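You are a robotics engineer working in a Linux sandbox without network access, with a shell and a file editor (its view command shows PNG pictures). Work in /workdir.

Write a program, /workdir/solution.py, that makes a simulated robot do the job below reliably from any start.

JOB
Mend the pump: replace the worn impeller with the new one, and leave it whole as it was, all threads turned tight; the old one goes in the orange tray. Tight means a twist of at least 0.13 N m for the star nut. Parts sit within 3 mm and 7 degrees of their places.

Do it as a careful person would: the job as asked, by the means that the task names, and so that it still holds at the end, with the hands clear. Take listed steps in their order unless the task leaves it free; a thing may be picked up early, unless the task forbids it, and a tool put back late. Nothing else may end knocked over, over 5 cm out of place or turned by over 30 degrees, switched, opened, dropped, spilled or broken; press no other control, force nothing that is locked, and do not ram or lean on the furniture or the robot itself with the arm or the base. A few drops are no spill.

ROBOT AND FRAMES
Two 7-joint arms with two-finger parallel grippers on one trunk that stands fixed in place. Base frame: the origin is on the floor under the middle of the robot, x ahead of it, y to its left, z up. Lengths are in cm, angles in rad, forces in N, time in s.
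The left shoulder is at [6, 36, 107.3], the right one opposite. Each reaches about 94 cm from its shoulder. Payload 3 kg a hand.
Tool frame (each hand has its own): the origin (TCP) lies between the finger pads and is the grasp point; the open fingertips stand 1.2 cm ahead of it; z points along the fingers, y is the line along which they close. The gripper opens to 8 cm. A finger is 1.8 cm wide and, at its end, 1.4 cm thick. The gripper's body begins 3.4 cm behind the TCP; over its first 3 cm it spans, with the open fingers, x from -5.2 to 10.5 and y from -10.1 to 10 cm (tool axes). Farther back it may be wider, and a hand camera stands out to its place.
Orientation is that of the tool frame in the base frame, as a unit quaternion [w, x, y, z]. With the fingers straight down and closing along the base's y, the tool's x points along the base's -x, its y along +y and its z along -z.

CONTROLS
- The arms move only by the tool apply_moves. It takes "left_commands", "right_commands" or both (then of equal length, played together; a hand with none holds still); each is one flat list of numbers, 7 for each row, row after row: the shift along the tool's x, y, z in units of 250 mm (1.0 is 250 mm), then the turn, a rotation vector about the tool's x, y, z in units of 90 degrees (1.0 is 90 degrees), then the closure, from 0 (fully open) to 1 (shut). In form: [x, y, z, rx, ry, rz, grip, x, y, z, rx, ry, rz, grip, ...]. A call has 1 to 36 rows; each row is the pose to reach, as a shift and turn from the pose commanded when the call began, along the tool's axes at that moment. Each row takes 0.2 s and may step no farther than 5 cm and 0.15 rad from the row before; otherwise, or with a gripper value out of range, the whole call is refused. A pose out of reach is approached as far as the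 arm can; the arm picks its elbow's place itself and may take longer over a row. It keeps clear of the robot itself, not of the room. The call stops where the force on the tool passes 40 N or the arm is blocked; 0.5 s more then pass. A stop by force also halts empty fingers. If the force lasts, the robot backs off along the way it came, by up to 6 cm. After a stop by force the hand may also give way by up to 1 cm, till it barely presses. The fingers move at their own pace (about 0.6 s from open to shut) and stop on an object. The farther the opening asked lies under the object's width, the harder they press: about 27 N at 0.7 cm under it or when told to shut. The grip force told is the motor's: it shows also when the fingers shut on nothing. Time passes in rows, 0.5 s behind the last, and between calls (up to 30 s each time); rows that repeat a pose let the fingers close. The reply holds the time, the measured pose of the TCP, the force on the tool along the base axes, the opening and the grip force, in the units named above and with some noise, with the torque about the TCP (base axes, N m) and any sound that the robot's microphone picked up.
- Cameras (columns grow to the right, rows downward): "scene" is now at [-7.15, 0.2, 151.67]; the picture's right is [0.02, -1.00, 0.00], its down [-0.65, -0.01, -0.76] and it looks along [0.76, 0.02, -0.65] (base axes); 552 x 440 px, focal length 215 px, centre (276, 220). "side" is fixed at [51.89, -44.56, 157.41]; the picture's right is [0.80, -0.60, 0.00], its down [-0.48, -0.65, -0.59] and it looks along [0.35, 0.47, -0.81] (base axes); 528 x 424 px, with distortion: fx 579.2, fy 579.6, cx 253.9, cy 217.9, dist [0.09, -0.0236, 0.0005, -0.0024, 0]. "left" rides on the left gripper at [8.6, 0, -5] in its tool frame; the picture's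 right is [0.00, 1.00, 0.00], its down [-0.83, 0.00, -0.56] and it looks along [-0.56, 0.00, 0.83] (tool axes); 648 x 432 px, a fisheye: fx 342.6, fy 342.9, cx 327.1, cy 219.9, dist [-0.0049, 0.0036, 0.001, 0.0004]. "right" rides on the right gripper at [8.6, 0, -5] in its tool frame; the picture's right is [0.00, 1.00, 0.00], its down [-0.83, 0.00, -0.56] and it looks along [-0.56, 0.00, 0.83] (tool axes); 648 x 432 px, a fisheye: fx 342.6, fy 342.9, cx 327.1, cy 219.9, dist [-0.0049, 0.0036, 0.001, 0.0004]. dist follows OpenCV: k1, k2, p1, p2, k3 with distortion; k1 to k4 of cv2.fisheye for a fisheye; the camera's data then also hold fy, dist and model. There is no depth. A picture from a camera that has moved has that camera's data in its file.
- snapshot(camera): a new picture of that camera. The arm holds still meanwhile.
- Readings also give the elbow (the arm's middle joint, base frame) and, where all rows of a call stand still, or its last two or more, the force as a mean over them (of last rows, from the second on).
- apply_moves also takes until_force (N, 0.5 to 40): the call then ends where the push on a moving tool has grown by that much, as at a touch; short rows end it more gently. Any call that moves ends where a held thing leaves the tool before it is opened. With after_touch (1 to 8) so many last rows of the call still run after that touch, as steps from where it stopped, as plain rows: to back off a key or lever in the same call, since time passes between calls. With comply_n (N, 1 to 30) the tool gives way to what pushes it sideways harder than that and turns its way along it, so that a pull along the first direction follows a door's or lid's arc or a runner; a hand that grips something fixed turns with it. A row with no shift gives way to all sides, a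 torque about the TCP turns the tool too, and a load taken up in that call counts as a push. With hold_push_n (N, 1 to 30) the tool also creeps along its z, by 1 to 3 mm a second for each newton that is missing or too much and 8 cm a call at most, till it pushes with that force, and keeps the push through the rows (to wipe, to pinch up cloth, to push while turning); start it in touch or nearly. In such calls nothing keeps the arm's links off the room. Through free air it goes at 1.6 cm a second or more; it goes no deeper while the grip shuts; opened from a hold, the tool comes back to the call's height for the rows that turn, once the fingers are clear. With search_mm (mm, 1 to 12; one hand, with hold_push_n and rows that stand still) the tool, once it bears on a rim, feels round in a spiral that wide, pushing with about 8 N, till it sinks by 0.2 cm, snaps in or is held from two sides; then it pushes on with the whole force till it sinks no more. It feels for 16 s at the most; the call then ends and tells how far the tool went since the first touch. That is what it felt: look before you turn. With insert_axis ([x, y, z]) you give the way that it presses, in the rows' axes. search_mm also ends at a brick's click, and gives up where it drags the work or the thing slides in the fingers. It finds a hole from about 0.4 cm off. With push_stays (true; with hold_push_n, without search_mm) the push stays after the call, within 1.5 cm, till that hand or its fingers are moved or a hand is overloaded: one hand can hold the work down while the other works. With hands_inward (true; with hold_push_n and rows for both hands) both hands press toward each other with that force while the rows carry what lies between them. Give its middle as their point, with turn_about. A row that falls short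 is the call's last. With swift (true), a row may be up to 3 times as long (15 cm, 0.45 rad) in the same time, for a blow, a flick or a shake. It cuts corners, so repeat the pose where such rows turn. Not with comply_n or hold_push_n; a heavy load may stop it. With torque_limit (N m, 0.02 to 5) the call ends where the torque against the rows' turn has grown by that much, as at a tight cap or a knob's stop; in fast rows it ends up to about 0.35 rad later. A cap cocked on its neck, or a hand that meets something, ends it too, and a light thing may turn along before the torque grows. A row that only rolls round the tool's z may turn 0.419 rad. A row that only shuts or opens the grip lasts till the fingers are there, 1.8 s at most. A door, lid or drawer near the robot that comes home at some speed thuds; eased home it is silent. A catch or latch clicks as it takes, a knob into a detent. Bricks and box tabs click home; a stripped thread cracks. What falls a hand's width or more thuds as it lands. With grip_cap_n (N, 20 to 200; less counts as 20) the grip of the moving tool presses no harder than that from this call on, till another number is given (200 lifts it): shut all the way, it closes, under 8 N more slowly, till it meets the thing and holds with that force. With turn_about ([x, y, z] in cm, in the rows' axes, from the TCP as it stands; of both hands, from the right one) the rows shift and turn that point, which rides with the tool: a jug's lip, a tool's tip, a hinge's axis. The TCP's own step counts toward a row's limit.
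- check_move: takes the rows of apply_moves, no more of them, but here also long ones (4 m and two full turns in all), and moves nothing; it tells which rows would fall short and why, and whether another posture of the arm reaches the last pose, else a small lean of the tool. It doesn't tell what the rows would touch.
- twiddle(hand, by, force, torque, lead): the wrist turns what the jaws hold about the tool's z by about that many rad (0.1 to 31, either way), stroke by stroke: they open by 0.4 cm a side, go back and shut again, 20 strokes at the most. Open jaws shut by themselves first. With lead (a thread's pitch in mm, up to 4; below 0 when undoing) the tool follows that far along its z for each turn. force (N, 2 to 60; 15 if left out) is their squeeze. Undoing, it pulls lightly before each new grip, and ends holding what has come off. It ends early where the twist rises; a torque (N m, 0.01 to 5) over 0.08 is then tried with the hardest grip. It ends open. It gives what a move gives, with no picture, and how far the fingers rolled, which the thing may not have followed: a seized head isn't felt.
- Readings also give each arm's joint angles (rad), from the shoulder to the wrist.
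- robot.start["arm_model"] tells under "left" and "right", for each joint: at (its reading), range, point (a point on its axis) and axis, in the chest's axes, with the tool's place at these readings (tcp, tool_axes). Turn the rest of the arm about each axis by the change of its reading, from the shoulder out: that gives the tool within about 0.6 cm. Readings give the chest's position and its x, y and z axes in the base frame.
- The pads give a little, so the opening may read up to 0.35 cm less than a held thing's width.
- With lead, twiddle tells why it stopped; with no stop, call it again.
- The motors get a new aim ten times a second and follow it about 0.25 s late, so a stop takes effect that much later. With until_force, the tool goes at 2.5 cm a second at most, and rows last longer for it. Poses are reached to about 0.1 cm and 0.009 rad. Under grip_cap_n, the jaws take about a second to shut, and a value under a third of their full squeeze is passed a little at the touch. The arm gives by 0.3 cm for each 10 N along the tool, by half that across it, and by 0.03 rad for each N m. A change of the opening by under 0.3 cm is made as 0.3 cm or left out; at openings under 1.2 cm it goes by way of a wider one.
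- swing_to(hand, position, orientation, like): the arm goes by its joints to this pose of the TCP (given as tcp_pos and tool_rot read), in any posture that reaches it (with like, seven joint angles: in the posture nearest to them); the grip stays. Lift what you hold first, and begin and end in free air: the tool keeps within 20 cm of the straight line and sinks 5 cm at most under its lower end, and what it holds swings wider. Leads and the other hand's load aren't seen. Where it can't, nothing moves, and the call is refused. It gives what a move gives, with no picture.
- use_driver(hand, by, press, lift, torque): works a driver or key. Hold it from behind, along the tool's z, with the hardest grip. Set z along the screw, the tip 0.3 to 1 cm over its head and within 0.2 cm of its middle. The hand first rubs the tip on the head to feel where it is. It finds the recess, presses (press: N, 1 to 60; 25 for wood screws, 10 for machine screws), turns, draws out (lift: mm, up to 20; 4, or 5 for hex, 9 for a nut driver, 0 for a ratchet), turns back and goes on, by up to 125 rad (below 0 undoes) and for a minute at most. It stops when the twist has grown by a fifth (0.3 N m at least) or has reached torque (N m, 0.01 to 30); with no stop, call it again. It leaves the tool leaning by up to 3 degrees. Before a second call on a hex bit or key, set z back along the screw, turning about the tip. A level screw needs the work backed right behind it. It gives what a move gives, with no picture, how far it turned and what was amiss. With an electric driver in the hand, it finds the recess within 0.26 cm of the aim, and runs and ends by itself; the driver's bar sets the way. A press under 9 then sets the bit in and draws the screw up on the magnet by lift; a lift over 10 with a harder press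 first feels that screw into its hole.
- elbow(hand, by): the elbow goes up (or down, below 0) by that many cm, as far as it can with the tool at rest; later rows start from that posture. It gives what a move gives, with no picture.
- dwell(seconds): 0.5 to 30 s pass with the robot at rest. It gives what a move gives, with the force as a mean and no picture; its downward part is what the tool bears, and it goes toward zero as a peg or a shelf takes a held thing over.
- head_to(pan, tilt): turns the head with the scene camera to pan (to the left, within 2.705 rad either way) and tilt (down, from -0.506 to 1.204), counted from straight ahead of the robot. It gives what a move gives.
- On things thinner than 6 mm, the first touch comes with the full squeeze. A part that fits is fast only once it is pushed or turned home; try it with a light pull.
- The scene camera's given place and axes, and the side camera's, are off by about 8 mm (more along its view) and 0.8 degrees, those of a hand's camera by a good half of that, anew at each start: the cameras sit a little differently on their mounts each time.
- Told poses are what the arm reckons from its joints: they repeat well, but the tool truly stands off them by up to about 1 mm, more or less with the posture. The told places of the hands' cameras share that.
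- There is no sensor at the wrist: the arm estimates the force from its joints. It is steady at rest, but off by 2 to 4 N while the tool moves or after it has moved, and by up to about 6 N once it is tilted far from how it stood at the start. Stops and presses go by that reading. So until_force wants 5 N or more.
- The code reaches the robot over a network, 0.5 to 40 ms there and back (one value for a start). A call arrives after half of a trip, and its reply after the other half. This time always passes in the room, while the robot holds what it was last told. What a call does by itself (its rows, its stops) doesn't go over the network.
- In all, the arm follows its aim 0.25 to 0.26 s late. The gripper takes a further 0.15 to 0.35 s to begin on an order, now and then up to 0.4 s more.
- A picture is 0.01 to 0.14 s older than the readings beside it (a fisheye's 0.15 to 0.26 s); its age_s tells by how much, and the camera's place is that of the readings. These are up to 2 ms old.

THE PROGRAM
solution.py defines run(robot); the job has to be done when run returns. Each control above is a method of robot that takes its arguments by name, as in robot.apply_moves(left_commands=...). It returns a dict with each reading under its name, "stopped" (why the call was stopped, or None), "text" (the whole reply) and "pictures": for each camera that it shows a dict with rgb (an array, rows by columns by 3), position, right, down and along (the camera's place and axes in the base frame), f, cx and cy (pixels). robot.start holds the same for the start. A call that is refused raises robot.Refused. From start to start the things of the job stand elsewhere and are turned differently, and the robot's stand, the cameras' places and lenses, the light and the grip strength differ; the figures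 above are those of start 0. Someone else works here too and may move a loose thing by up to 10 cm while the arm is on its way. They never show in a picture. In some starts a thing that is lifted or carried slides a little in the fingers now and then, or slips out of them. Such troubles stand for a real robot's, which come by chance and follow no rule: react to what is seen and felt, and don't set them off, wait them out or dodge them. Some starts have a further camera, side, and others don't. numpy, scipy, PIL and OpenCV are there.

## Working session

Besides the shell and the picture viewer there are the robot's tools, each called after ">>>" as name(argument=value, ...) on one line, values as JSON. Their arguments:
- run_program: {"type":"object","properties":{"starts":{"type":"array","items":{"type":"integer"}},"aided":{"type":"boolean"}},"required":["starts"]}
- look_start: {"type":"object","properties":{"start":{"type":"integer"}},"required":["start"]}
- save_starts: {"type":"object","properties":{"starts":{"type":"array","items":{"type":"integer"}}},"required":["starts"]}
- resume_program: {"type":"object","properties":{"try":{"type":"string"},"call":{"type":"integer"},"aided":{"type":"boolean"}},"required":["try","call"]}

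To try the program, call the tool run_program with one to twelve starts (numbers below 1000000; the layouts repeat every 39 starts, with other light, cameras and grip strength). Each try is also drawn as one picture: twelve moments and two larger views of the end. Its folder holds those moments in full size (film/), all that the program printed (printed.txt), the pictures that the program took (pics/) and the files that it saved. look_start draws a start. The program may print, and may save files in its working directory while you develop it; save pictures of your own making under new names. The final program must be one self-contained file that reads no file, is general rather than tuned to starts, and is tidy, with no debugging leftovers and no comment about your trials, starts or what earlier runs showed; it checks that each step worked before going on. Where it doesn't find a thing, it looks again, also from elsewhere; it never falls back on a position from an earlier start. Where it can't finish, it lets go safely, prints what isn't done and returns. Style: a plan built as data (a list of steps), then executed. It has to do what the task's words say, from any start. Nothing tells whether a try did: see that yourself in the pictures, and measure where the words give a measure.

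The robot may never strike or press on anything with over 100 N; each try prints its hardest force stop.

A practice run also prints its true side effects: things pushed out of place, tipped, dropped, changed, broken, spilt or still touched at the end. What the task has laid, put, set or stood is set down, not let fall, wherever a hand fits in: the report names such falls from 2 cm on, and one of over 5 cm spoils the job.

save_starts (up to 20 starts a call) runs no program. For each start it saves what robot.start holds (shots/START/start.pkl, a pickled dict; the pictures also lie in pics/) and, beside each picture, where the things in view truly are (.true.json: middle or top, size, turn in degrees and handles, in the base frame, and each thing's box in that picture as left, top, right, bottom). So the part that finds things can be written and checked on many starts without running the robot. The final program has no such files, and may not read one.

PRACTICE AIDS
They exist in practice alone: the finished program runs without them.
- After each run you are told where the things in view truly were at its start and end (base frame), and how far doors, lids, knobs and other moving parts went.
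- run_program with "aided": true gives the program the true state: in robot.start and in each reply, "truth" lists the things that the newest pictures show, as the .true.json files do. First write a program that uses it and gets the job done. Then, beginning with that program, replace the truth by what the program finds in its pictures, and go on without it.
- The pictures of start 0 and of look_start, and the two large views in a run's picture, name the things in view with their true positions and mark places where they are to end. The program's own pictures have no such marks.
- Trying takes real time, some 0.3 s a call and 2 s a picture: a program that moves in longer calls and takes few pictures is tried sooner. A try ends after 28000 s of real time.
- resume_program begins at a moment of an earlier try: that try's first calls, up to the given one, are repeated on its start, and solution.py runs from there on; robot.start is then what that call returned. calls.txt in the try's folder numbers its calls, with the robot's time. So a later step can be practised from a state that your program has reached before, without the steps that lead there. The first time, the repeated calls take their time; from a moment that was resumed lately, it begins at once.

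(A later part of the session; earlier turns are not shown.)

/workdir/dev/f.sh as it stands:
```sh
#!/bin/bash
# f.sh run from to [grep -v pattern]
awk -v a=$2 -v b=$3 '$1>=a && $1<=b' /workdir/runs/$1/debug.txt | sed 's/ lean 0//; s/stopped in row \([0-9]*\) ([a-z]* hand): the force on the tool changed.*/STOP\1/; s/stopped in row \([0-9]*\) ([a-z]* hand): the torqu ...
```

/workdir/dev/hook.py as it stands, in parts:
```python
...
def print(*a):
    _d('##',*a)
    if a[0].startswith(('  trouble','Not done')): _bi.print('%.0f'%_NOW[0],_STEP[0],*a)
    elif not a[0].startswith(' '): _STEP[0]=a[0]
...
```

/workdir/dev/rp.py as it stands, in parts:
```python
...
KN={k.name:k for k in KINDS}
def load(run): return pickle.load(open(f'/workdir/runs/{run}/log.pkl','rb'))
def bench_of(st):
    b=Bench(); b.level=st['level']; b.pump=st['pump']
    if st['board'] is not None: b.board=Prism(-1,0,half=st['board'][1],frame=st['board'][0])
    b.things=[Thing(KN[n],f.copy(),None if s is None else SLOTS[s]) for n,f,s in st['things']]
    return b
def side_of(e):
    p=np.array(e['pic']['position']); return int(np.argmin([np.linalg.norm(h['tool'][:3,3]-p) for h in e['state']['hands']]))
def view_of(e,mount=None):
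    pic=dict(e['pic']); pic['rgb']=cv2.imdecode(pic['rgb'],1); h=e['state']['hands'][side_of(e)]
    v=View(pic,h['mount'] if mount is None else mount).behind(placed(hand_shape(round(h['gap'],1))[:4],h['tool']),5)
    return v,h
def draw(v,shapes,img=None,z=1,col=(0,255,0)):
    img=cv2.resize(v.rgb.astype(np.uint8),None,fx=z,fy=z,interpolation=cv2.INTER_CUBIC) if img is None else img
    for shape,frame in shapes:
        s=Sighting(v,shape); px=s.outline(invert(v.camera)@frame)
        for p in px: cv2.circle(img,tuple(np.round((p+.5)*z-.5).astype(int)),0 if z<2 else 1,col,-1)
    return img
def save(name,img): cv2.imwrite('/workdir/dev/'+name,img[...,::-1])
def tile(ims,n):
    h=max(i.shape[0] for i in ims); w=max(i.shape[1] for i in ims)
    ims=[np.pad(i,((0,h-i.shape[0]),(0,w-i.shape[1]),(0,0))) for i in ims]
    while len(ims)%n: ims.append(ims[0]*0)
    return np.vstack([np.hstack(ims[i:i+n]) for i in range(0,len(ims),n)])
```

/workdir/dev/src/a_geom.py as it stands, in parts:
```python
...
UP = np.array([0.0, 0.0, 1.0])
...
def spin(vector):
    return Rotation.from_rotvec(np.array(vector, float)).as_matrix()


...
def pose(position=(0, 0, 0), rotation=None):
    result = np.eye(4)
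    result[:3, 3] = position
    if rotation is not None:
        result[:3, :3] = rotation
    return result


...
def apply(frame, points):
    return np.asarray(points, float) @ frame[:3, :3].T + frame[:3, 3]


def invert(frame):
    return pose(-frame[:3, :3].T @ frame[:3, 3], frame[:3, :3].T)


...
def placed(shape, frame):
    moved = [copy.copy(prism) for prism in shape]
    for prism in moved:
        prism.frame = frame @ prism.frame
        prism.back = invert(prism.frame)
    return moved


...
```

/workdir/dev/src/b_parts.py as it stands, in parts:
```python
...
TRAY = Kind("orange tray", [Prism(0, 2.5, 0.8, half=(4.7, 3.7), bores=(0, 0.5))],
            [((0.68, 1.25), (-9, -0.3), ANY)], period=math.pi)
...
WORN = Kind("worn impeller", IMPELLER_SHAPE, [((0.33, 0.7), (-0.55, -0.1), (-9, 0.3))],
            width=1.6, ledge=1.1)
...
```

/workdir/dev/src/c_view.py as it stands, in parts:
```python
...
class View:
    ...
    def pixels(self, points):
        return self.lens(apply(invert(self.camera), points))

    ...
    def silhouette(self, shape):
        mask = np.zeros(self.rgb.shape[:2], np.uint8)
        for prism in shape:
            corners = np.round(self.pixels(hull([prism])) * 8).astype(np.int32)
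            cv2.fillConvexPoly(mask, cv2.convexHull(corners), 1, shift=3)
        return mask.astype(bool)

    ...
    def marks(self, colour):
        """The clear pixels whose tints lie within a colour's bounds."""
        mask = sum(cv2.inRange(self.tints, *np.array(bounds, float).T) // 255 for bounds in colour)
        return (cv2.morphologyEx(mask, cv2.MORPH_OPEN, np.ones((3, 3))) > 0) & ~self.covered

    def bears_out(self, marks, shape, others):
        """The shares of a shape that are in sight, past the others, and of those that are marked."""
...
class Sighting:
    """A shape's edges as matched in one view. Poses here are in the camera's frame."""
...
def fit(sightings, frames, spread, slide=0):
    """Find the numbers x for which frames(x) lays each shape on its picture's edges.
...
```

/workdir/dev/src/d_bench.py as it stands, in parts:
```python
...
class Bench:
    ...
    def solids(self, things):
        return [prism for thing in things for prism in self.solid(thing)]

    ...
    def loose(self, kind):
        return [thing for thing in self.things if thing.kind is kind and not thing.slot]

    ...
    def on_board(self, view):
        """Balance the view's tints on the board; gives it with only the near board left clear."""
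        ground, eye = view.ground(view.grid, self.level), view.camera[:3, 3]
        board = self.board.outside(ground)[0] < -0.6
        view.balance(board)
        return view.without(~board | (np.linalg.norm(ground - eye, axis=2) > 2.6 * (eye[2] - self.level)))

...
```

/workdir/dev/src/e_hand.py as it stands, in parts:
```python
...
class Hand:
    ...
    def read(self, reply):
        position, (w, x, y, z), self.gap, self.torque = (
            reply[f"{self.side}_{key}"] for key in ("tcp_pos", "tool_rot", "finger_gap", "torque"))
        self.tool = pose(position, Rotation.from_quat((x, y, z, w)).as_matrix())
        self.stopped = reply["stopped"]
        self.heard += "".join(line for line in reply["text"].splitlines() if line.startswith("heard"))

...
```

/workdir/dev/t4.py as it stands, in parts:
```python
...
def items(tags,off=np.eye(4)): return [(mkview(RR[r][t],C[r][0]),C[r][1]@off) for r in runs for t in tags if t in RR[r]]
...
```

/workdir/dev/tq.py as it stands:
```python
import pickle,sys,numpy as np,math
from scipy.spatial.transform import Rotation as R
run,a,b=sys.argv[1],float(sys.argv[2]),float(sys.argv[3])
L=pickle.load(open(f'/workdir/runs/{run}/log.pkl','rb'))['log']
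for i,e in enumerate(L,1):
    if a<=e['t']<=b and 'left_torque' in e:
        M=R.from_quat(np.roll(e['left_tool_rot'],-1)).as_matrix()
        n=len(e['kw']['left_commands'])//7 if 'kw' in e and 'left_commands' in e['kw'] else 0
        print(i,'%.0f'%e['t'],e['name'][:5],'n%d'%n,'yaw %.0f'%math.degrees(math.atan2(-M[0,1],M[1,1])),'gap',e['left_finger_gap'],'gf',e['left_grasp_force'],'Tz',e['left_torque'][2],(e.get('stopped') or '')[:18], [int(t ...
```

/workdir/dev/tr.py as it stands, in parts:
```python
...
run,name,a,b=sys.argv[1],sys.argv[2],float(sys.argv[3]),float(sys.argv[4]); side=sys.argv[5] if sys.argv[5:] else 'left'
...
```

```bash
cd /workdir; dev/f.sh 017_start41 525 625 'xxx' 150 | head -100
```

```text
  527.4   215 l n20 [77.09, 10.93, 82.22] yaw -0 gap 1.62 F [1.6, -1.2, 5.6] UF6 
  529.5   216 l n1 [77.09, 10.95, 82.23] yaw -0 gap 2.51 F [0.0, 0.0, 1.4]  
  530.8   217 l n4 [77.01, 11.01, 85.92] yaw 0 gap 2.51 F [-1.1, -0.7, -0.3]  
  530.8 pic 218
  530.8     fit refit_pump [-0.011, 0.0, -0.0, -0.001] [0.79]
  530.8     fit in_its_slot [-0.027, 0.004, -0.012, -0.0] [0.86]
  530.8 ## press on the keeper
  534.8   219 l n9 [65.22, 18.47, 80.55] yaw -10 gap 2.21 F [-0.9, 1.1, 2.1]  
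  535.5   220 l n1 [65.22, 18.46, 80.56] yaw -10 gap 2.21 F [-0.7, 1.1, 2.0]  
  535.5 pic 221
  535.5     fit locate [-0.006, 0.006, -0.0, 0.0] [0.97]
  537.7   222 l n3 [65.25, 18.36, 80.57] yaw -10 gap 2.21 F [-0.4, 1.2, 1.7]  
  540.0   223 l n9 [65.28, 18.46, 76.54] yaw -10 gap 2.21 F [-0.4, 1.5, 2.9] UF8 
  541.1   224 l n3 [65.22, 18.35, 76.57] yaw -10 gap 2.21 F [-0.9, 2.0, 2.0]  
  542.3   225 l n1 [65.22, 18.35, 76.56] yaw -10 gap 1.32 F [-1.1, 2.0, 1.9]  
  543.4   226 l n3 [65.19, 18.33, 78.1] yaw -10 gap 1.32 F [-0.3, 2.2, -0.2]  
  547.6   227 l n16 [77.15, 10.93, 84.61] yaw -20 gap 1.32 F [-0.7, 0.7, 2.1]  
  547.6 pic 228
  547.6     fit measure_load [-0.226, -0.007, -0.012, 0.0, -0.0, 0.0] [0.38]
  547.6     things oran(82,-4) hous(76,29) worn(81,-6) star(76,21) star(82,21) star(70,21)
  547.6     fit refit_pump [-0.003, 0.003, -0.0, 0.001] [0.81]
  550.2   229 l n3 [77.04, 10.87, 84.75] yaw -20 gap 1.32 F [-0.3, 1.1, 1.5]  
  550.2 ##   trouble: the keeper has slid in the fingers
  553.9   230 l n14 [65.28, 18.45, 79.56] yaw -20 gap 1.32 F [-0.9, 1.3, 2.6]  
  553.9 pic 231
  553.9     fit measure_load [-0.226, -0.009, -0.012, 0.0, -0.0, 0.0] [0.38]
  553.9     things oran(82,-4) hous(76,29) worn(81,-6) star(70,21) star(76,21) star(82,21)
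  555.5   232 l n3 [65.28, 18.46, 79.57] yaw -20 gap 1.32 F [-0.9, 2.0, 2.5]  
  557.4   233 l n6 [65.24, 18.38, 77.1] yaw -20 gap 1.32 F [-0.3, 0.3, 2.6] UF6 
  559.2   234 l n11 [65.28, 18.34, 76.39] yaw -20 gap 1.32 F [0.5, 0.5, 2.8] UF6 STOP7
  560.6   235 l n1 [65.27, 18.34, 76.4] yaw -20 gap 2.21 F [-0.2, 0.4, 2.8]  
  561.9   236 l n4 [65.3, 18.42, 80.36] yaw -20 gap 2.21 F [-0.2, 0.0, 0.3]  
  561.9 pic 237
  561.9     things oran(82,-4) hous(76,29) worn(81,-6) keep(65,18) star(70,21) star(76,21) star(82,21)
  561.9     fit locate [-0.013, 0.008, -0.0, -0.0] [1.0]
  564.0   238 l n3 [65.28, 18.41, 82.13] yaw -20 gap 2.21 F [-0.3, 0.5, 1.1]  
  566.7   239 l n11 [71.79, 11.04, 105.98] yaw 0 gap 7.97 F [-1.4, 0.5, 2.2]  
  567.4   240 l n1 [71.79, 11.04, 105.99] yaw 0 gap 7.97 F [-1.6, 0.5, 2.3]  
  567.4 pic 241
  567.4     things oran(82,-4) hous(76,29) worn(81,-5) keep(65,18) star(70,21) star(76,21) star(82,21)
  571.2   242 l n11 [65.35, 18.35, 80.58] yaw -10 gap 2.16 F [0.4, 1.0, 2.2]  
  571.9   243 l n1 [65.35, 18.35, 80.59] yaw -10 gap 2.16 F [0.2, 1.0, 2.4]  
  571.9 pic 244
  571.9     fit locate [-0.009, 0.004, -0.0, 0.0] [0.96]
  574.2   245 l n3 [65.34, 18.35, 80.59] yaw -10 gap 2.16 F [0.9, 1.3, 2.2]  
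  576.5   246 l n9 [65.31, 18.34, 76.48] yaw -10 gap 2.16 F [0.6, -0.1, 2.4] UF8 
  577.6   247 l n3 [65.31, 18.26, 76.57] yaw -10 gap 2.16 F [-0.8, 0.5, 1.5]  
  578.8   248 l n1 [65.31, 18.26, 76.57] yaw -10 gap 1.35 F [-0.8, 0.2, 1.5]  
  579.9   249 l n3 [65.33, 18.25, 78.11] yaw -10 gap 1.35 F [0.0, 0.6, 0.8]  
  583.8   250 l n15 [77.01, 10.84, 84.72] yaw -20 gap 1.35 F [-0.8, -0.4, 1.6]  
  583.8 pic 251
  583.8     fit measure_load [-0.224, 0.001, -0.013, -0.0, 0.0, -0.0] [0.68]
  583.8     things oran(82,-4) hous(76,29) worn(81,-6) star(76,21) star(82,21) star(70,21)
  583.8     fit refit_pump [0.01, 0.005, 0.0, -0.0] [0.8]
  586.3   252 l n3 [77.13, 10.98, 84.74] yaw -20 gap 1.35 F [-1.1, -1.2, 2.0]  
  586.3 ##   trouble: the keeper has slid in the fingers
  590.0   253 l n14 [65.23, 18.38, 79.47] yaw -20 gap 1.35 F [-0.1, 2.5, 2.5]  
  590.0 pic 254
  590.0     fit measure_load [-0.26, 0.009, -0.015, -0.0, 0.0, -0.0] [0.65]
  590.0     things oran(82,-4) hous(76,29) worn(81,-6) star(70,21) star(76,21) star(82,21)
  591.8   255 l n3 [65.33, 18.38, 79.61] yaw -20 gap 1.35 F [-0.5, 1.7, 2.1]  
  593.5   256 l n6 [65.3, 18.5, 77.1] yaw -20 gap 1.35 F [-0.8, -0.4, 2.6] UF6 
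  595.5   257 l n11 [65.31, 18.39, 76.39] yaw -20 gap 1.35 F [-0.5, 1.3, 2.0] UF6 STOP7
  596.6   258 l n1 [65.29, 18.43, 76.39] yaw -20 gap 2.24 F [-0.3, 0.7, 1.5]  
  597.9   259 l n4 [65.24, 18.46, 80.36] yaw -20 gap 2.24 F [-1.5, 1.8, 0.5]  
  597.9 pic 260
  597.9     things oran(82,-4) hous(76,29) worn(81,-6) keep(65,18) star(70,21) star(76,21) star(82,21)
  597.9     fit locate [-0.019, 0.011, -0.0, 0.0] [0.98]
  599.8   261 l n3 [65.26, 18.44, 82.18] yaw -20 gap 2.24 F [-0.7, 0.3, 1.9]  
  602.5   262 l n11 [71.74, 10.98, 105.96] yaw 0 gap 7.97 F [-1.5, 0.8, 1.3]  
  603.2   263 l n1 [71.73, 10.98, 105.97] yaw 0 gap 7.97 F [-1.3, 0.8, 1.0]  
  603.2 pic 264
  603.2     things oran(82,-4) hous(76,29) worn(81,-5) keep(65,18) star(70,21) star(76,21) star(82,21)
  606.8   265 l n11 [65.12, 18.36, 80.54] yaw -10 lean 1 gap 2.19 F [-0.5, 1.3, 2.6]  
  607.5   266 l n1 [65.12, 18.36, 80.55] yaw -10 lean 1 gap 2.19 F [-0.4, 1.4, 2.6]  
  607.5 pic 267
  607.5     fit locate [-0.015, 0.003, -0.0, 0.0] [0.98]
  609.9   268 l n3 [65.29, 18.35, 80.56] yaw -10 gap 2.19 F [-0.7, 1.3, 2.7]  
  612.2   269 l n9 [65.31, 18.41, 76.54] yaw -10 gap 2.19 F [-1.4, -0.2, 2.4] UF8 
  613.4   270 l n3 [65.3, 18.41, 76.54] yaw -10 gap 2.19 F [-2.3, -0.6, 2.2]  
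  614.5   271 l n1 [65.3, 18.41, 76.54] yaw -10 gap 1.32 F [-2.6, -0.7, 2.4]  
  615.6   272 l n3 [65.27, 18.42, 78.02] yaw -10 gap 1.32 F [-1.5, -1.3, 1.1]  
  619.7   273 l n16 [77.06, 10.83, 84.79] yaw -20 lean 1 gap 1.32 F [-0.8, 0.4, 1.6]  
  619.7 pic 274
  619.7     fit measure_load [-0.032, -0.001, -0.005, 0.0, -0.001, -0.0] [1.0]
  619.7     things oran(82,-4) hous(76,29) worn(81,-6) star(76,21) star(82,21) star(70,21)
  619.7     fit refit_pump [-0.019, 0.007, -0.0, 0.0] [0.8]
  622.4   275 l n3 [77.04, 10.91, 84.63] yaw -20 gap 1.32 F [-1.7, 0.3, 1.6]  
  624.8   276 l n10 [77.05, 10.92, 83.47] yaw -20 gap 1.32 F [-1.5, 0.1, 1.7] UF6 STOP9
```

```bash
cd /workdir; cat dev/tr.py; python3 dev/tr.py 017_start41 keeper 538 600 | cut -c1-200
```

```text
"""truth of one thing over time, relative to the tool"""
import pickle,sys,numpy as np,math
from scipy.spatial.transform import Rotation as R
run,name,a,b=sys.argv[1],sys.argv[2],float(sys.argv[3]),float(sys.argv[4]); side=sys.argv[5] if sys.argv[5:] else 'left'
L=pickle.load(open(f'/workdir/runs/{run}/log.pkl','rb'))['log']; last=None
for i,e in enumerate(L,1):
    if a<=e['t']<=b and e['truth'] and side+'_tcp_pos' in e:
        p=np.array(e[side+'_tcp_pos']); M=R.from_quat(np.roll(e[side+'_tool_rot'],-1)).as_matrix()
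        c=sorted([t for t in e['truth'] if name in t['name'] and 'centre' in t],key=lambda t:np.linalg.norm(t['centre']-p))
        if not c: continue
        t=c[0]; held=e[side+'_grasp_force']>10
        s=f"{t['centre']} yaw {t['yaw']:.0f} tilt {t.get('tilt')} {t.get('foot_top_z')}"+(' in tool %s gap %.2f'%(np.round((t['centre']-p)@M,2),e[side+'_finger_gap']) if held else '')
        if s!=last: print(i,'%.0f'%e['t'],'z%.1f'%p[2],s)
        last=s
223 540 z76.5 [65.2, 18.4, 75.8] yaw -91 tilt 0 [75.1, 76.5]
225 542 z76.6 [65.2, 18.3, 76.0] yaw -90 tilt 1 [75.3, 76.7] in tool [ 0.01 -0.05  0.56] gap 1.32
226 543 z78.1 [65.3, 18.3, 77.5] yaw -90 tilt 1 [76.8, 78.3] in tool [-0.11 -0.01  0.6 ] gap 1.32
227 548 z84.6 [77.2, 10.9, 84.0] yaw -100 tilt 1 [83.3, 84.8] in tool [-0.06 -0.01  0.61] gap 1.32
229 550 z84.8 [77.1, 10.9, 84.2] yaw -100 tilt 1 [83.5, 84.9] in tool [-0.05  0.05  0.55] gap 1.32
230 554 z79.6 [65.3, 18.4, 79.0] yaw -99 tilt 1 [78.3, 79.7] in tool [-0.03 -0.04  0.56] gap 1.32
232 556 z79.6 [65.3, 18.4, 79.0] yaw -100 tilt 1 [78.3, 79.7] in tool [-0.04 -0.05  0.57] gap 1.32
233 557 z77.1 [65.3, 18.3, 76.5] yaw -100 tilt 1 [75.8, 77.2] in tool [-0.09 -0.05  0.6 ] gap 1.32
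234 559 z76.4 [65.3, 18.4, 75.8] yaw -100 tilt 1 [75.1, 76.5] in tool [-0.    0.06  0.59] gap 1.32
235 561 z76.4 [65.3, 18.3, 75.8] yaw -100 tilt 0 [75.1, 76.5]
248 579 z76.6 [65.3, 18.2, 76.0] yaw -100 tilt 1 [75.3, 76.7] in tool [-0.   -0.06  0.57] gap 1.35
249 580 z78.1 [65.3, 18.2, 77.5] yaw -100 tilt 1 [76.8, 78.3] in tool [ 0.02 -0.05  0.61] gap 1.35
250 584 z84.7 [77.0, 10.8, 84.2] yaw -110 tilt 1 [83.4, 84.9] in tool [-0.01 -0.04  0.52] gap 1.35
252 586 z84.7 [77.1, 11.0, 84.2] yaw -110 tilt 1 [83.5, 84.9] in tool [0.03 0.01 0.54] gap 1.35
253 590 z79.5 [65.2, 18.4, 78.9] yaw -110 tilt 1 [78.2, 79.6] in tool [0.03 0.01 0.57] gap 1.35
255 592 z79.6 [65.3, 18.4, 79.0] yaw -110 tilt 1 [78.3, 79.7] in tool [0.03 0.01 0.61] gap 1.35
256 594 z77.1 [65.3, 18.5, 76.5] yaw -110 tilt 1 [75.8, 77.2] in tool [-0.   0.   0.6] gap 1.35
257 596 z76.4 [65.3, 18.4, 75.8] yaw -111 tilt 1 [75.1, 76.5] in tool [0.01 0.01 0.59] gap 1.35
258 597 z76.4 [65.3, 18.4, 75.8] yaw -111 tilt 0 [75.1, 76.5]
```

```bash
cd /workdir; cat > /tmp/v.py <<'EOF'
exec(open('/workdir/dev/rp.py').read())
L=load('017_start41')['log']; ims=[]
for n in (228,231,251,254,274):
    e=L[n-1]; v,h=view_of(e); k,f,_=h['load']
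    z=4; img=draw(v,[(KN[k].shape,h['tool']@f)],z=z)
    c=v.pixels(apply(h['tool']@f,(0,0,0.7)))*z; x,y=int(c[0]),int(c[1])
    ims.append(img[max(y-170,0):y+170,max(x-190,0):x+190])
save('o.png',tile(ims,3))
EOF
python3 /tmp/v.py
```

```text
(no output)
```

View /workdir/dev/o.png

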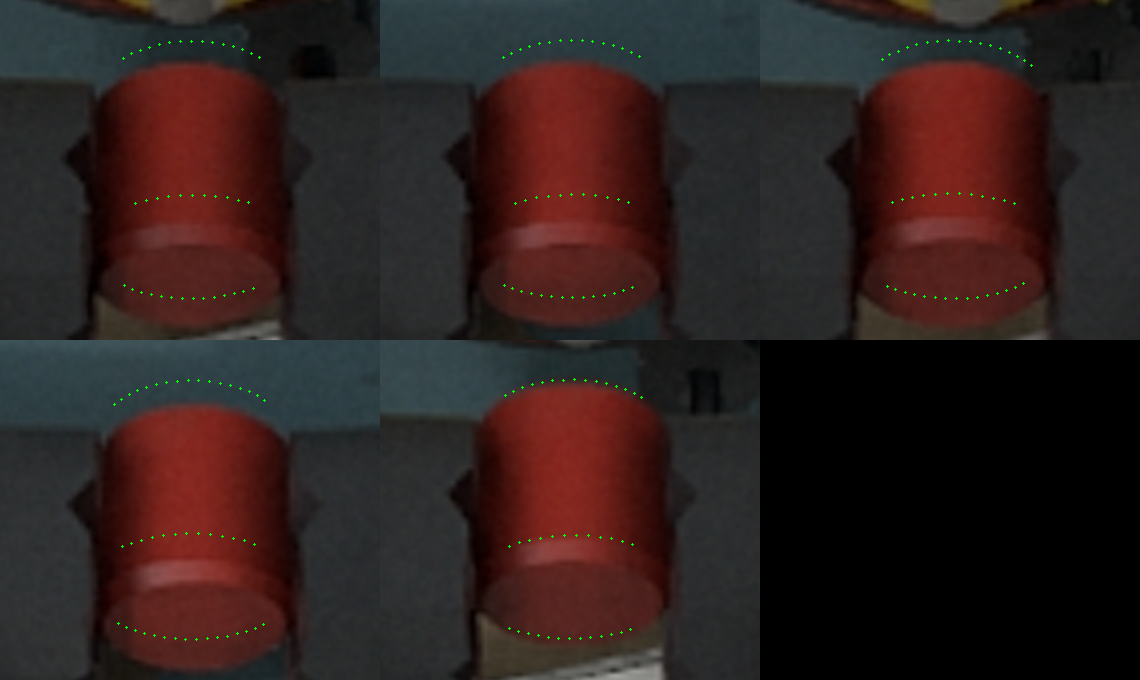

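```bash
cd /workdir; cat > dev/t16.py <<'EOF'
exec(open('/workdir/dev/rp.py').read())
# at each picture with a load: true offset in the tool vs the offset assumed at the grasp
TN={'housing':'pump housing','keeper':'impeller keeper'}
H={'housing':2.35,'keeper':0.7,'star nut':0.7,'new impeller':1.0,'worn impeller':1.0}
rows={}
for run in sys.argv[1:]:
    L=load(run)['log']; prev=None
    for i,e in enumerate(L):
        if e['name']!='snapshot' or 'state' not in e: continue
        h=e['state']['hands'][side_of(e)]
        if not h['load']: prev=None; continue
        k,f,_=h['load']
        if prev==k: continue
        prev=k
        c=[t for t in e['truth'] if t['name']==TN.get(k,k)]
        if not c or k=='housing': continue
        mid=apply(h['tool']@f,(0,0,H[k])); t=min(c,key=lambda t:np.linalg.norm(t['centre']-mid))
        d=(t['centre']-mid)@h['tool'][:3,:3]
        v,_=view_of(e)
        def moved(x): return pose(x[:3],spin(x[3:]))@f
        x,(sh,)=fit([Sighting(v,KN[k].shape)],lambda x:[invert(v.camera)@h['tool']@moved(x)],(0.15,0.05,0.03,0.003,0.01,0.03),14)
        x2,(sh2,)=fit([Sighting(v,KN[k].shape)],lambda x:[invert(v.camera)@h['tool']@moved(x)],(0.1,0.05,0.15,0.003,0.01,0.03),14)
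        lean=math.degrees(math.asin(h['tool'][2,0]))
        rows.setdefault(k,[]).append((*d,x[0],x[2],sh,x2[0],x2[2],sh2,lean,t['tilt'],int(run[-2:].strip('t')),e['t'],e['step'][:4] in('put ','pres','scre')))
pickle.dump(rows,open('/tmp/rows.pkl','wb'))
np.set_printoptions(linewidth=200,suppress=True,precision=2)
for k,r in rows.items():
    r=np.array(r); print(k,len(r),'true mean',r[:,:3].mean(0),'sd',r[:,:3].std(0),'| fit x err sd %.3f  alt x err sd %.3f z err sd %.3f'%((r[:,3]-r[:,0]).std(),(r[:,6]-r[:,0]).std(),(r[:,7]-r[:,2]).std()))
    print(r[(np.abs(r[:,:5]).max(1)>0.17)])
EOF
python3 dev/t16.py $(cd runs; ls -d 016_* 017_* | grep -v start57)
```

```text
star nut 66 true mean [-0.01  0.   -0.  ] sd [0.08 0.04 0.06] | fit x err sd 0.083  alt x err sd 0.078 z err sd 0.059
[[ -0.28  -0.03   0.18  -0.01  -0.     0.88   0.02  -0.02   0.94 -22.01   0.    25.   433.     0.  ]
 [  0.2    0.05   0.01  -0.02  -0.     0.76   0.    -0.01   0.75 -11.07   0.    44.   428.2    0.  ]]
keeper 23 true mean [-0.03  0.   -0.04] sd [0.07 0.04 0.08] | fit x err sd 0.090  alt x err sd 0.069 z err sd 0.056
[[ -0.05  -0.01  -0.14  -0.23  -0.01   0.38  -0.02  -0.19   1.    -0.09   1.    41.   547.6    1.  ]
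 [  0.    -0.04  -0.24  -0.22  -0.01   0.68  -0.05  -0.15   0.76   0.38   1.    41.   583.8    1.  ]]
worn impeller 31 true mean [-0.04  0.01 -0.  ] sd [0.09 0.06 0.08] | fit x err sd 0.089  alt x err sd 0.089 z err sd 0.067
[[ -0.19  -0.03   0.12  -0.01  -0.02   0.73   0.04  -0.08   0.78 -11.07   0.    25.   560.7    1.  ]
 [  0.08  -0.08   0.29   0.25   0.02   0.54   0.11   0.19   0.65 -26.85   0.    46.   498.9    1.  ]
 [ -0.23   0.1    0.03  -0.05  -0.01   0.72  -0.03  -0.03   0.73 -21.79   2.    51.   629.6    1.  ]
 [ -0.18   0.02  -0.01  -0.06  -0.01   0.6   -0.04  -0.04   0.67 -22.08   2.    64.   571.3    1.  ]]
new impeller 9 true mean [-0.01  0.   -0.04] sd [0.08 0.04 0.05] | fit x err sd 0.068  alt x err sd 0.057 z err sd 0.052
[]
```

```bash
cd /workdir; dev/f.sh 017_start51 300 475 ' pic ' 130 | head -70; python3 dev/tq.py 017_start51 310 470 | awk '{print $1,$2,$4,$6,$8,$13,$14,$15,$16}' | head -50
```

```text
  300.6   107 l n4 [76.5, 21.3, 80.47] yaw -30 gap 2.93 F [-1.2, 1.5, -0.6]  
  300.6     things oran(87,-5) new (71,-1) star(77,21) star(83,21)
  300.6     fit locate [-0.041, 0.011, -0.0, 0.0] [0.67]
  300.6 ## take off star nut 3
  303.7   109 l n11 [86.11, 10.96, 88.25] yaw -48 lean 27 gap 2.93 F [-0.2, 1.1, 1.2]  
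  303.7     fit refit_pump [0.076, -0.07, 0.0, 0.004] [0.83]
  303.7     fit in_its_slot [0.001, 0.008, -0.016, -0.0] [0.68]
  306.0   111 l n3 [86.09, 10.94, 88.25] yaw -48 lean 27 gap 2.93 F [0.3, 0.9, 0.9]  
  307.0   112 l n1 [86.09, 10.94, 88.26] yaw -48 lean 27 gap 2.43 F [0.1, 1.1, 0.9]  
  308.1   113 l n3 [86.17, 10.95, 86.75] yaw -48 lean 27 gap 2.43 F [-0.2, 1.5, -0.5]  
  310.0   114 l n7 [86.18, 10.86, 84.19] yaw -48 lean 27 gap 2.43 F [-1.0, 0.5, 0.7] UF8 
  311.1   115 l n3 [86.18, 10.98, 84.34] yaw -48 lean 27 gap 2.43 F [-1.6, 1.1, -0.4]  
  321.0   116 l n30 [86.09, 10.85, 84.2] yaw -48 lean 27 gap 2.48 F [-1.1, 1.2, -0.2] {'swift': True} 
  322.9   117 l n3 [86.27, 11.04, 84.31] yaw -48 lean 27 gap 2.48 F [-0.8, 1.1, 0.1]  
  332.0   118 l n30 [86.26, 11.12, 84.42] yaw -48 lean 27 gap 2.45 F [-2.5, -0.4, -0.7] {'swift': True} 
  333.1   119 l n3 [86.2, 10.93, 84.2] yaw -48 lean 27 gap 2.45 F [-2.1, 1.1, 0.0]  
  342.6   120 l n30 [86.16, 10.81, 84.12] yaw -48 lean 27 gap 2.43 F [-0.8, 1.1, 1.3] {'swift': True} 
  344.4   121 l n3 [86.15, 11.0, 84.25] yaw -48 lean 27 gap 2.43 F [-0.3, 1.5, 0.8]  
  353.9   122 l n30 [86.18, 11.04, 84.3] yaw -48 lean 27 gap 2.48 F [0.2, 2.3, 0.8] {'swift': True} 
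  355.0   123 l n3 [86.21, 10.87, 84.26] yaw -48 lean 27 gap 2.48 F [0.3, 2.1, -0.5]  
  364.5   124 l n30 [86.18, 10.95, 84.26] yaw -48 lean 27 gap 2.39 F [-0.7, 2.1, 1.7] {'swift': True} 
  365.6   125 l n3 [86.18, 10.93, 84.26] yaw -48 lean 27 gap 2.39 F [-0.8, 2.1, 2.0]  
  374.8   126 l n30 [86.13, 10.83, 84.3] yaw -48 lean 27 gap 2.45 F [-2.0, 0.6, -0.5] {'swift': True} 
  375.9   127 l n3 [86.15, 10.99, 84.2] yaw -48 lean 27 gap 2.45 F [-2.3, 0.7, -0.6]  
  385.1   128 l n30 [86.15, 10.96, 84.24] yaw -48 lean 27 gap 2.39 F [-1.8, 1.4, 0.4] {'swift': True} 
  386.2   129 l n3 [86.2, 10.97, 84.22] yaw -48 lean 27 gap 2.39 F [-1.5, 1.7, 1.4]  
  395.3   130 l n30 [86.17, 11.02, 84.19] yaw -48 lean 27 gap 2.39 F [-2.0, 1.6, -1.2] {'swift': True} 
  396.4   131 l n3 [86.22, 10.87, 84.3] yaw -48 lean 27 gap 2.39 F [-2.3, 0.9, -2.2]  
  405.6   132 l n30 [86.23, 10.86, 84.33] yaw -48 lean 27 gap 2.48 F [-0.2, 1.4, 1.0] {'swift': True} 
  406.7   133 l n3 [86.13, 11.01, 84.21] yaw -48 lean 27 gap 2.48 F [-1.0, 2.0, 1.4]  
  415.6   134 l n30 [86.16, 10.96, 84.13] yaw -48 lean 27 gap 2.47 F [-1.4, 2.0, 0.3] {'swift': True} 
  417.1   135 l n3 [86.14, 10.99, 87.08] yaw -47 lean 27 gap 2.47 F [0.0, 1.6, -0.7]  
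  419.2   136 l n8 [86.2, 10.88, 88.61] yaw -20 lean 22 gap 2.86 F [-1.5, -1.1, 1.4]  
  419.9   137 l n1 [86.2, 10.89, 88.6] yaw -20 lean 22 gap 2.86 F [-1.6, -0.9, 1.4]  
  419.9     fit refit_pump [0.076, -0.022, 0.0, -0.01] [0.74]
  419.9     fit in_its_slot [0.012, 0.04, -0.095, 0.0] [0.74]
  422.3   139 l n3 [86.2, 10.87, 88.51] yaw -20 lean 22 gap 2.86 F [-1.1, -0.5, 1.3]  
  424.6   140 l n9 [86.31, 10.89, 84.47] yaw -20 lean 22 gap 2.86 F [-1.5, 1.3, 0.2] UF8 
  425.8   141 l n3 [86.21, 10.91, 84.44] yaw -21 lean 22 gap 2.86 F [-0.4, 0.2, 0.2]  
  426.9   142 l n1 [86.23, 10.96, 84.43] yaw -21 lean 22 gap 1.98 F [0.6, 1.0, -0.3]  
  428.6   143 l n6 [86.06, 10.83, 85.52] yaw -21 lean 22 gap 1.98 F [-3.9, 2.5, -8.6] UF14 
  428.6 ##   trouble: the star nut does not come off
  430.8   144 l n1 [86.06, 10.84, 85.58] yaw -21 lean 22 gap 2.48 F [-0.5, 0.6, -0.6]  
  431.9   145 l n3 [86.2, 10.86, 87.57] yaw -20 lean 22 gap 2.48 F [-0.4, 1.3, 1.0]  
  433.0   146 l n3 [86.13, 10.86, 87.07] yaw -21 lean 22 gap 2.48 F [-1.3, 1.6, 0.1]  
  435.5   147 l n10 [76.91, 10.6, 106.01] yaw -0 gap 7.99 F [0.6, 1.6, -1.9]  
  436.2   148 l n1 [76.92, 10.6, 106.0] yaw -0 gap 7.99 F [0.6, 1.7, -1.8]  
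  439.9   150 l n14 [86.28, 10.92, 88.25] yaw -48 lean 27 gap 2.9 F [-1.9, 1.2, -0.6]  
  440.6   151 l n1 [86.28, 10.92, 88.26] yaw -48 lean 27 gap 2.9 F [-1.9, 1.0, -0.6]  
  440.6     things oran(87,-5) new (72,-1) star(77,21) star(83,21)
  440.6     fit refit_pump [-0.081, 0.062, -0.0, -0.0] [0.78]
  440.6     fit in_its_slot [-0.005, -0.006, -0.037, 0.0] [0.54]
  443.6   153 l n3 [86.19, 10.88, 88.26] yaw -48 lean 27 gap 2.9 F [-1.7, 1.6, -0.2]  
  444.8   154 l n1 [86.19, 10.88, 88.26] yaw -48 lean 27 gap 2.39 F [-1.6, 1.8, 0.2]  
  445.9   155 l n3 [86.12, 10.92, 86.73] yaw -48 lean 27 gap 2.39 F [-1.7, 0.0, -2.1]  
  447.8   156 l n7 [86.14, 10.95, 84.25] yaw -48 lean 27 gap 2.39 F [-1.8, 0.3, -0.3] UF8 
  448.9   157 l n3 [86.19, 10.95, 84.27] yaw -48 lean 27 gap 2.39 F [-0.5, 0.5, 0.3]  
  457.0   158 l n30 [86.21, 11.06, 84.25] yaw -48 lean 27 gap 2.47 F [-1.7, 1.2, -1.2] {'swift': True} 
  458.1   159 l n3 [86.13, 10.82, 84.26] yaw -48 lean 27 gap 2.47 F [0.1, 2.6, -0.6]  
  466.5   160 l n30 [86.08, 10.73, 84.28] yaw -48 lean 27 gap 2.48 F [-0.5, 0.5, 0.6] {'swift': True} 
  467.6   161 l n3 [86.22, 11.06, 84.25] yaw -48 lean 27 gap 2.48 F [-1.0, 0.3, 1.3]  
114 310 n7 -48 2.43 [-90, -32, 1] 
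115 311 n3 -48 2.43 [-90, -32, 1] 
116 321 n30 -48 2.48 [151, -32, 1] 
117 323 n3 -48 2.48 [151, -32, 1] 
118 332 n30 -48 2.45 [40, -32, 1] 
119 333 n3 -48 2.45 [40, -32, 1] 
120 343 n30 -48 2.43 [-81, -32, 1] 
121 344 n3 -48 2.43 [-81, -32, 1] 
122 354 n30 -48 2.48 [168, -32, 1] 
123 355 n3 -48 2.48 [168, -32, 1] 
124 364 n30 -48 2.39 [43, -32, 1] 
125 366 n3 -48 2.39 [43, -32, 1] 
126 375 n30 -48 2.45 [-77, -32, 1] 
127 376 n3 -48 2.45 [-77, -32, 1] 
128 385 n30 -48 2.39 [162, -31, 1] 
129 386 n3 -48 2.39 [162, -31, 1] 
130 395 n30 -48 2.39 [39, -31, 1] 
131 396 n3 -48 2.39 [39, -31, 1] 
132 406 n30 -48 2.48 [-95, -32, 1] 
133 407 n3 -48 2.48 [-95, -32, 1] 
134 416 n30 -48 2.47 [41, -32, 1] 
135 417 n3 -47 2.47 [41, -32, 1] 
136 419 n8 -20 2.86 [41, -32, 1] 
137 420 n1 -20 2.86 [41, -32, 1] 
139 422 n3 -20 2.86 [41, -32, 1] 
140 425 n9 -20 2.86 [41, -32, 1] 
141 426 n3 -21 2.86 [41, -32, 1] 
142 427 n1 -21 1.98 [41, -32, 1] 
143 429 n6 -21 1.98 [42, -32, 1] 
144 431 n1 -21 2.48 [41, -32, 1] 
145 432 n3 -20 2.48 [41, -32, 1] 
146 433 n3 -21 2.48 [41, -32, 1] 
147 436 n10 -0 7.99 [41, -32, 1] 
148 436 n1 -0 7.99 [41, -32, 1] 
150 440 n14 -48 2.9 [41, -32, 1] 
151 441 n1 -48 2.9 [41, -32, 1] 
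153 444 n3 -48 2.9 [41, -32, 1] 
154 445 n1 -48 2.39 [41, -32, 1] 
155 446 n3 -48 2.39 [41, -32, 1] 
156 448 n7 -48 2.39 [41, -32, 1] 
157 449 n3 -48 2.39 [41, -32, 1] 
158 457 n30 -48 2.47 [37, -31, 1] 
159 458 n3 -48 2.47 [37, -31, 1] 
160 466 n30 -48 2.48 [62, -32, 1] 
161 468 n3 -48 2.48 [62, -32, 1] 
```

```bash
cd /workdir; dev/f.sh 017_start51 605 680 'xxx' 150 | head -70; python3 dev/tr.py 017_start51 worn 605 680 right
```

```text
  608.7   241 r n18 [74.67, 4.59, 89.01] yaw -18 gap 7.99 F [-0.8, 0.9, -1.5]  
  608.7 pic 242
  611.3   243 r n10 [70.7, 6.54, 105.97] yaw 0 gap 7.99 F [-0.9, -1.3, -0.1]  
  611.3 pic 244
  611.3     fit calibrate [0.212, -0.564, -1.452, -0.01, 0.012, -0.005, -0.01, -0.032, 0.0] [0.36, 0.68, 0.55, 0.66]
  611.3     fit calibrate [0.234, 0.038, -0.082, 0.003, -0.007, 0.001, -0.01, 0.008, -0.0] [0.79, 0.74, 0.62, 0.64]
  617.2   245 r n12 [70.54, -8.86, 81.84] yaw 20 lean 22 gap 2.45 F [-0.6, -1.1, -0.2]  
  617.9   246 r n1 [70.55, -8.84, 81.84] yaw 20 lean 22 gap 2.45 F [-0.6, -1.1, -0.2]  
  617.9 pic 247
  617.9     fit locate [-0.11, -0.013, -0.0, -0.0] [0.79]
  620.3   248 r n3 [70.28, -8.88, 81.92] yaw 20 lean 22 gap 2.45 F [-0.3, -0.1, -0.8]  
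  622.6   249 r n9 [70.14, -8.96, 77.82] yaw 20 lean 22 gap 2.45 F [-1.5, -0.2, 0.5] UF8 
  623.8   250 r n3 [70.27, -8.84, 77.86] yaw 20 lean 22 gap 2.45 F [-0.9, -0.7, -0.4]  
  625.1   251 r n1 [70.26, -8.83, 77.88] yaw 20 lean 22 gap 1.53 F [-1.0, -0.5, 0.2]  
  626.2   252 r n3 [70.29, -8.84, 79.39] yaw 20 lean 22 gap 1.53 F [-1.5, -1.5, -1.4]  
  629.6   253 r n12 [85.06, -5.06, 81.25] yaw 20 lean 22 gap 1.53 F [-1.4, -1.0, -0.9]  
  629.6 pic 254
  629.6     fit measure_load [-0.05, 0.001, -0.006, -0.001, 0.002, 0.034] [0.72]
  629.6     things oran(87,-5) hous(75,30) new (72,-1) keep(72,20) star(77,21) star(83,21) star(81,26)
  629.6     fit locate [0.095, -0.095, -0.0, -0.042] [0.61]
  631.4   255 r n3 [85.05, -4.77, 81.28] yaw 20 lean 22 gap 1.53 F [-0.8, -1.3, -1.1]  
  633.1   256 r n6 [85.05, -4.88, 78.79] yaw 20 lean 22 gap 1.53 F [-0.2, -0.5, 0.8] UF6 
  635.3   257 r n11 [85.08, -4.83, 78.27] yaw 20 lean 22 gap 1.53 F [-0.3, -0.5, 0.1] UF6 STOP8
  636.4   258 r n1 [85.0, -4.89, 78.24] yaw 20 lean 22 gap 2.54 F [-0.4, -0.1, -0.4]  
  637.7   259 r n4 [85.03, -4.87, 82.26] yaw 20 lean 22 gap 2.54 F [0.1, -1.0, -1.0]  
  637.7 pic 260
  637.7     things oran(87,-4) hous(75,30) new (72,-1) worn(87,-4) keep(72,20) star(77,21) star(83,21) star(81,26)
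  637.7     fit locate [-0.887, -0.301, -0.0, 0.0] [0.29]
  637.7 ##   trouble: the worn impeller is not where it was
  640.1   261 r n7 [85.03, -4.86, 91.05] yaw 20 lean 22 gap 2.54 F [0.0, -1.1, -2.2]  
  644.6   262 r n20 [44.82, -37.9, 105.17] yaw -0 gap 2.54 F [0.0, -1.2, -1.6]  
  648.4   263 l n16 [77.03, 10.54, 105.98] yaw -0 gap 7.99 F [-0.6, 0.6, -0.7]  
  649.1   264 l n1 [77.03, 10.54, 105.98] yaw -0 gap 7.99 F [-0.6, 0.5, -0.7]  
  649.1 pic 265
  649.1     things oran(87,-4) hous(75,30) new (72,-1) worn(85,-5) keep(72,20) star(77,21) star(83,21) star(81,26)
  649.1 ## put on the new impeller
  652.9   266 l n11 [71.51, -1.29, 81.8] yaw -30 lean 11 gap 2.52 F [-0.8, 1.7, 1.9]  
  653.6   267 l n1 [71.51, -1.29, 81.81] yaw -30 lean 11 gap 2.52 F [-0.8, 1.6, 1.6]  
  653.6 pic 268
  653.6     fit locate [-0.073, 0.064, -0.0, 0.0] [0.83]
  655.5   269 l n3 [71.47, -1.28, 81.78] yaw -30 lean 11 gap 2.52 F [-0.1, 1.6, 2.6]  
  657.8   270 l n9 [71.44, -1.24, 77.73] yaw -30 lean 11 gap 2.52 F [0.6, 0.9, 0.4] UF8 
  658.9   271 l n3 [71.49, -1.27, 77.76] yaw -30 lean 11 gap 2.52 F [-0.3, 1.3, -0.4]  
  660.0   272 l n1 [71.49, -1.3, 77.8] yaw -30 lean 11 gap 1.57 F [-0.2, 0.9, 0.6]  
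  661.1   273 l n3 [71.45, -1.25, 79.27] yaw -30 lean 11 gap 1.57 F [-1.3, 0.4, -1.0]  
  665.2   274 l n16 [82.0, 10.96, 85.91] yaw 0 lean 11 gap 1.57 F [0.3, 0.7, -2.1]  
  665.2 pic 275
  665.2     fit measure_load [-0.07, -0.066, -0.002, 0.002, 0.004, -0.03] [0.84]
  665.2     things oran(87,-4) hous(75,30) worn(85,-5) keep(72,20) star(77,21) star(83,21) star(81,26)
  665.2     fit refit_pump [0.01, 0.014, -0.0, -0.0] [0.73]
  667.0   276 l n3 [81.99, 10.95, 85.93] yaw 0 lean 11 gap 1.57 F [0.0, 0.8, -2.0]  
  671.5   277 l n20 [82.01, 10.98, 82.39] yaw 0 lean 11 gap 1.57 F [0.3, 0.0, 0.8] UF6 STOP20
  672.5   278 l n1 [82.0, 10.98, 82.37] yaw 0 lean 11 gap 2.56 F [-0.3, -0.2, 0.6]  
  673.8   279 l n4 [82.05, 10.96, 86.36] yaw 0 lean 11 gap 2.56 F [-0.7, 0.3, 0.5]  
  673.8 pic 280
  673.8     fit refit_pump [-0.008, -0.005, -0.0, 0.001] [0.71]
  673.8     fit in_its_slot [-0.023, -0.011, -0.019, -0.0] [0.82]
  673.8 ## press on the keeper
  677.7   281 l n7 [72.05, 19.64, 80.72] yaw 10 lean 11 gap 2.16 F [-0.2, 0.7, -1.5]  
  678.4   282 l n1 [72.05, 19.64, 80.73] yaw 10 lean 11 gap 2.16 F [-0.2, 0.3, -1.5]  
  678.4 pic 283
  678.4     fit locate [-0.008, -0.005, -0.0, 0.0] [0.98]
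241 609 z89.0 [70.4, -8.8, 76.1] yaw -122 tilt 0 [75.1, 77.1]
251 625 z77.9 [70.4, -8.8, 76.2] yaw -121 tilt 2 [75.1, 77.2] in tool [ 0.49 -0.02  1.61] gap 1.53
252 626 z79.4 [70.4, -8.8, 77.7] yaw -121 tilt 2 [76.6, 78.7] in tool [ 0.52 -0.    1.61] gap 1.53
253 630 z81.2 [85.2, -4.9, 79.5] yaw -121 tilt 2 [78.4, 80.6] in tool [0.48 0.1  1.69] gap 1.53
255 631 z81.3 [85.2, -4.7, 79.5] yaw -121 tilt 1 [78.5, 80.6] in tool [0.51 0.04 1.71] gap 1.53
256 633 z78.8 [85.2, -4.8, 77.0] yaw -121 tilt 1 [76.0, 78.1] in tool [0.51 0.05 1.72] gap 1.53
257 635 z78.3 [85.2, -4.8, 76.5] yaw -121 tilt 1 [75.5, 77.5] in tool [0.55 0.01 1.69] gap 1.53
258 636 z78.2 [85.1, -4.8, 76.5] yaw -121 tilt 0 [75.5, 77.5]
```

```bash
cd /workdir; python3 dev/tr.py 017_start51 "star nut" 395 500 | cut -c1-150; cat > /tmp/v.py <<'EOF'
exec(open('/workdir/dev/rp.py').read())
L=load('017_start51')['log']; ims=[]
for n in (260,265):
    e=L[n-1]; v,h=view_of(e); b=bench_of(e['state']); vv=b.on_board(v)
    img=v.rgb.astype(np.uint8); m=img.copy(); m[vv.marks(WORN.colour)]=(0,255,0); m[vv.marks(TRAY.colour)]=(255,0,255)
    ims+= [img,m]
    t=[t for t in e['truth'] if 'worn' in t['name']][0]
    sh=placed(WORN.shape,pose(np.array(t['centre'])-UP)); s=v.silhouette(sh)&~v.covered
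    print(np.percentile(v.tints[s],[10,25,50,75,90],axis=0).T.round(2), vv.bears_out(vv.marks(WORN.colour),sh,b.solids(b.loose(TRAY))))
    s=v.silhouette(b.solids(b.loose(TRAY)))&~v.covered&~s
    print(np.percentile(v.tints[s],[10,25,50,75,90],axis=0).T.round(2))
save('o.png',tile(ims,2))
EOF
python3 /tmp/v.py
```

```text
130 395 z84.2 [86.2, 10.9, 83.5] yaw 39 tilt 0 [82.8, 84.2]
132 406 z84.3 [86.2, 11.0, 83.6] yaw -95 tilt 0 [82.9, 84.3]
134 416 z84.1 [86.2, 11.0, 83.6] yaw 41 tilt 0 [82.9, 84.3]
142 427 z84.4 [86.2, 10.9, 83.6] yaw 41 tilt 0 [82.9, 84.3] in tool [ 0.32 -0.06  0.77] gap 1.98
143 429 z85.5 [86.0, 10.8, 84.7] yaw 42 tilt 1 [83.9, 85.4] in tool [ 0.35 -0.05  0.74] gap 1.98
144 431 z85.6 [86.2, 10.9, 83.6] yaw 41 tilt 0 [82.9, 84.3]
158 457 z84.2 [86.2, 11.0, 83.6] yaw 37 tilt 0 [82.9, 84.3]
160 466 z84.3 [86.2, 10.9, 83.6] yaw 62 tilt 0 [82.9, 84.3]
162 477 z84.2 [86.2, 10.9, 83.6] yaw -54 tilt 0 [82.9, 84.3]
170 488 z84.5 [86.2, 10.9, 83.6] yaw -55 tilt 0 [82.9, 84.3] in tool [ 0.39 -0.05  0.79] gap 1.93
171 490 z86.1 [86.2, 10.9, 85.2] yaw -55 tilt 0 [84.5, 85.9] in tool [ 0.42 -0.06  0.83] gap 1.93
172 491 z86.2 [86.2, 10.9, 85.2] yaw -55 tilt 0 [84.5, 85.9] in tool [ 0.42 -0.04  0.85] gap 1.93
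173 495 z79.8 [81.0, 25.6, 78.9] yaw -65 tilt 0 [78.2, 79.6] in tool [ 0.39 -0.04  0.81] gap 1.93
175 497 z79.7 [81.0, 25.8, 78.8] yaw -65 tilt 0 [78.1, 79.5] in tool [0.4  0.03 0.8 ] gap 1.93
176 498 z77.3 [81.0, 25.6, 76.4] yaw -64 tilt 0 [75.7, 77.1] in tool [ 0.36 -0.02  0.85] gap 1.93
[[ 0.48  0.51  0.58  0.78  0.84]
 [-0.64 -0.51 -0.34 -0.27 -0.22]
 [-1.59 -0.97 -0.64 -0.03  0.33]] (np.float64(0.12121212121212122), np.float64(1.0))
[[ 0.75  0.81  0.86  0.9   0.96]
 [-0.94 -0.86 -0.7  -0.5  -0.39]
 [-0.5  -0.25 -0.05  0.11  0.25]]
[[ 0.47  0.5   0.54  0.64  0.79]
 [-0.55 -0.39 -0.3  -0.26 -0.23]
 [-1.05 -0.82 -0.56 -0.36 -0.19]] (np.float64(0.11510791366906475), np.float64(1.0))
[[ 0.68  0.85  0.91  0.93  0.99]
 [-0.97 -0.81 -0.73 -0.63 -0.41]
 [-0.48 -0.3  -0.01  0.09  0.15]]
```

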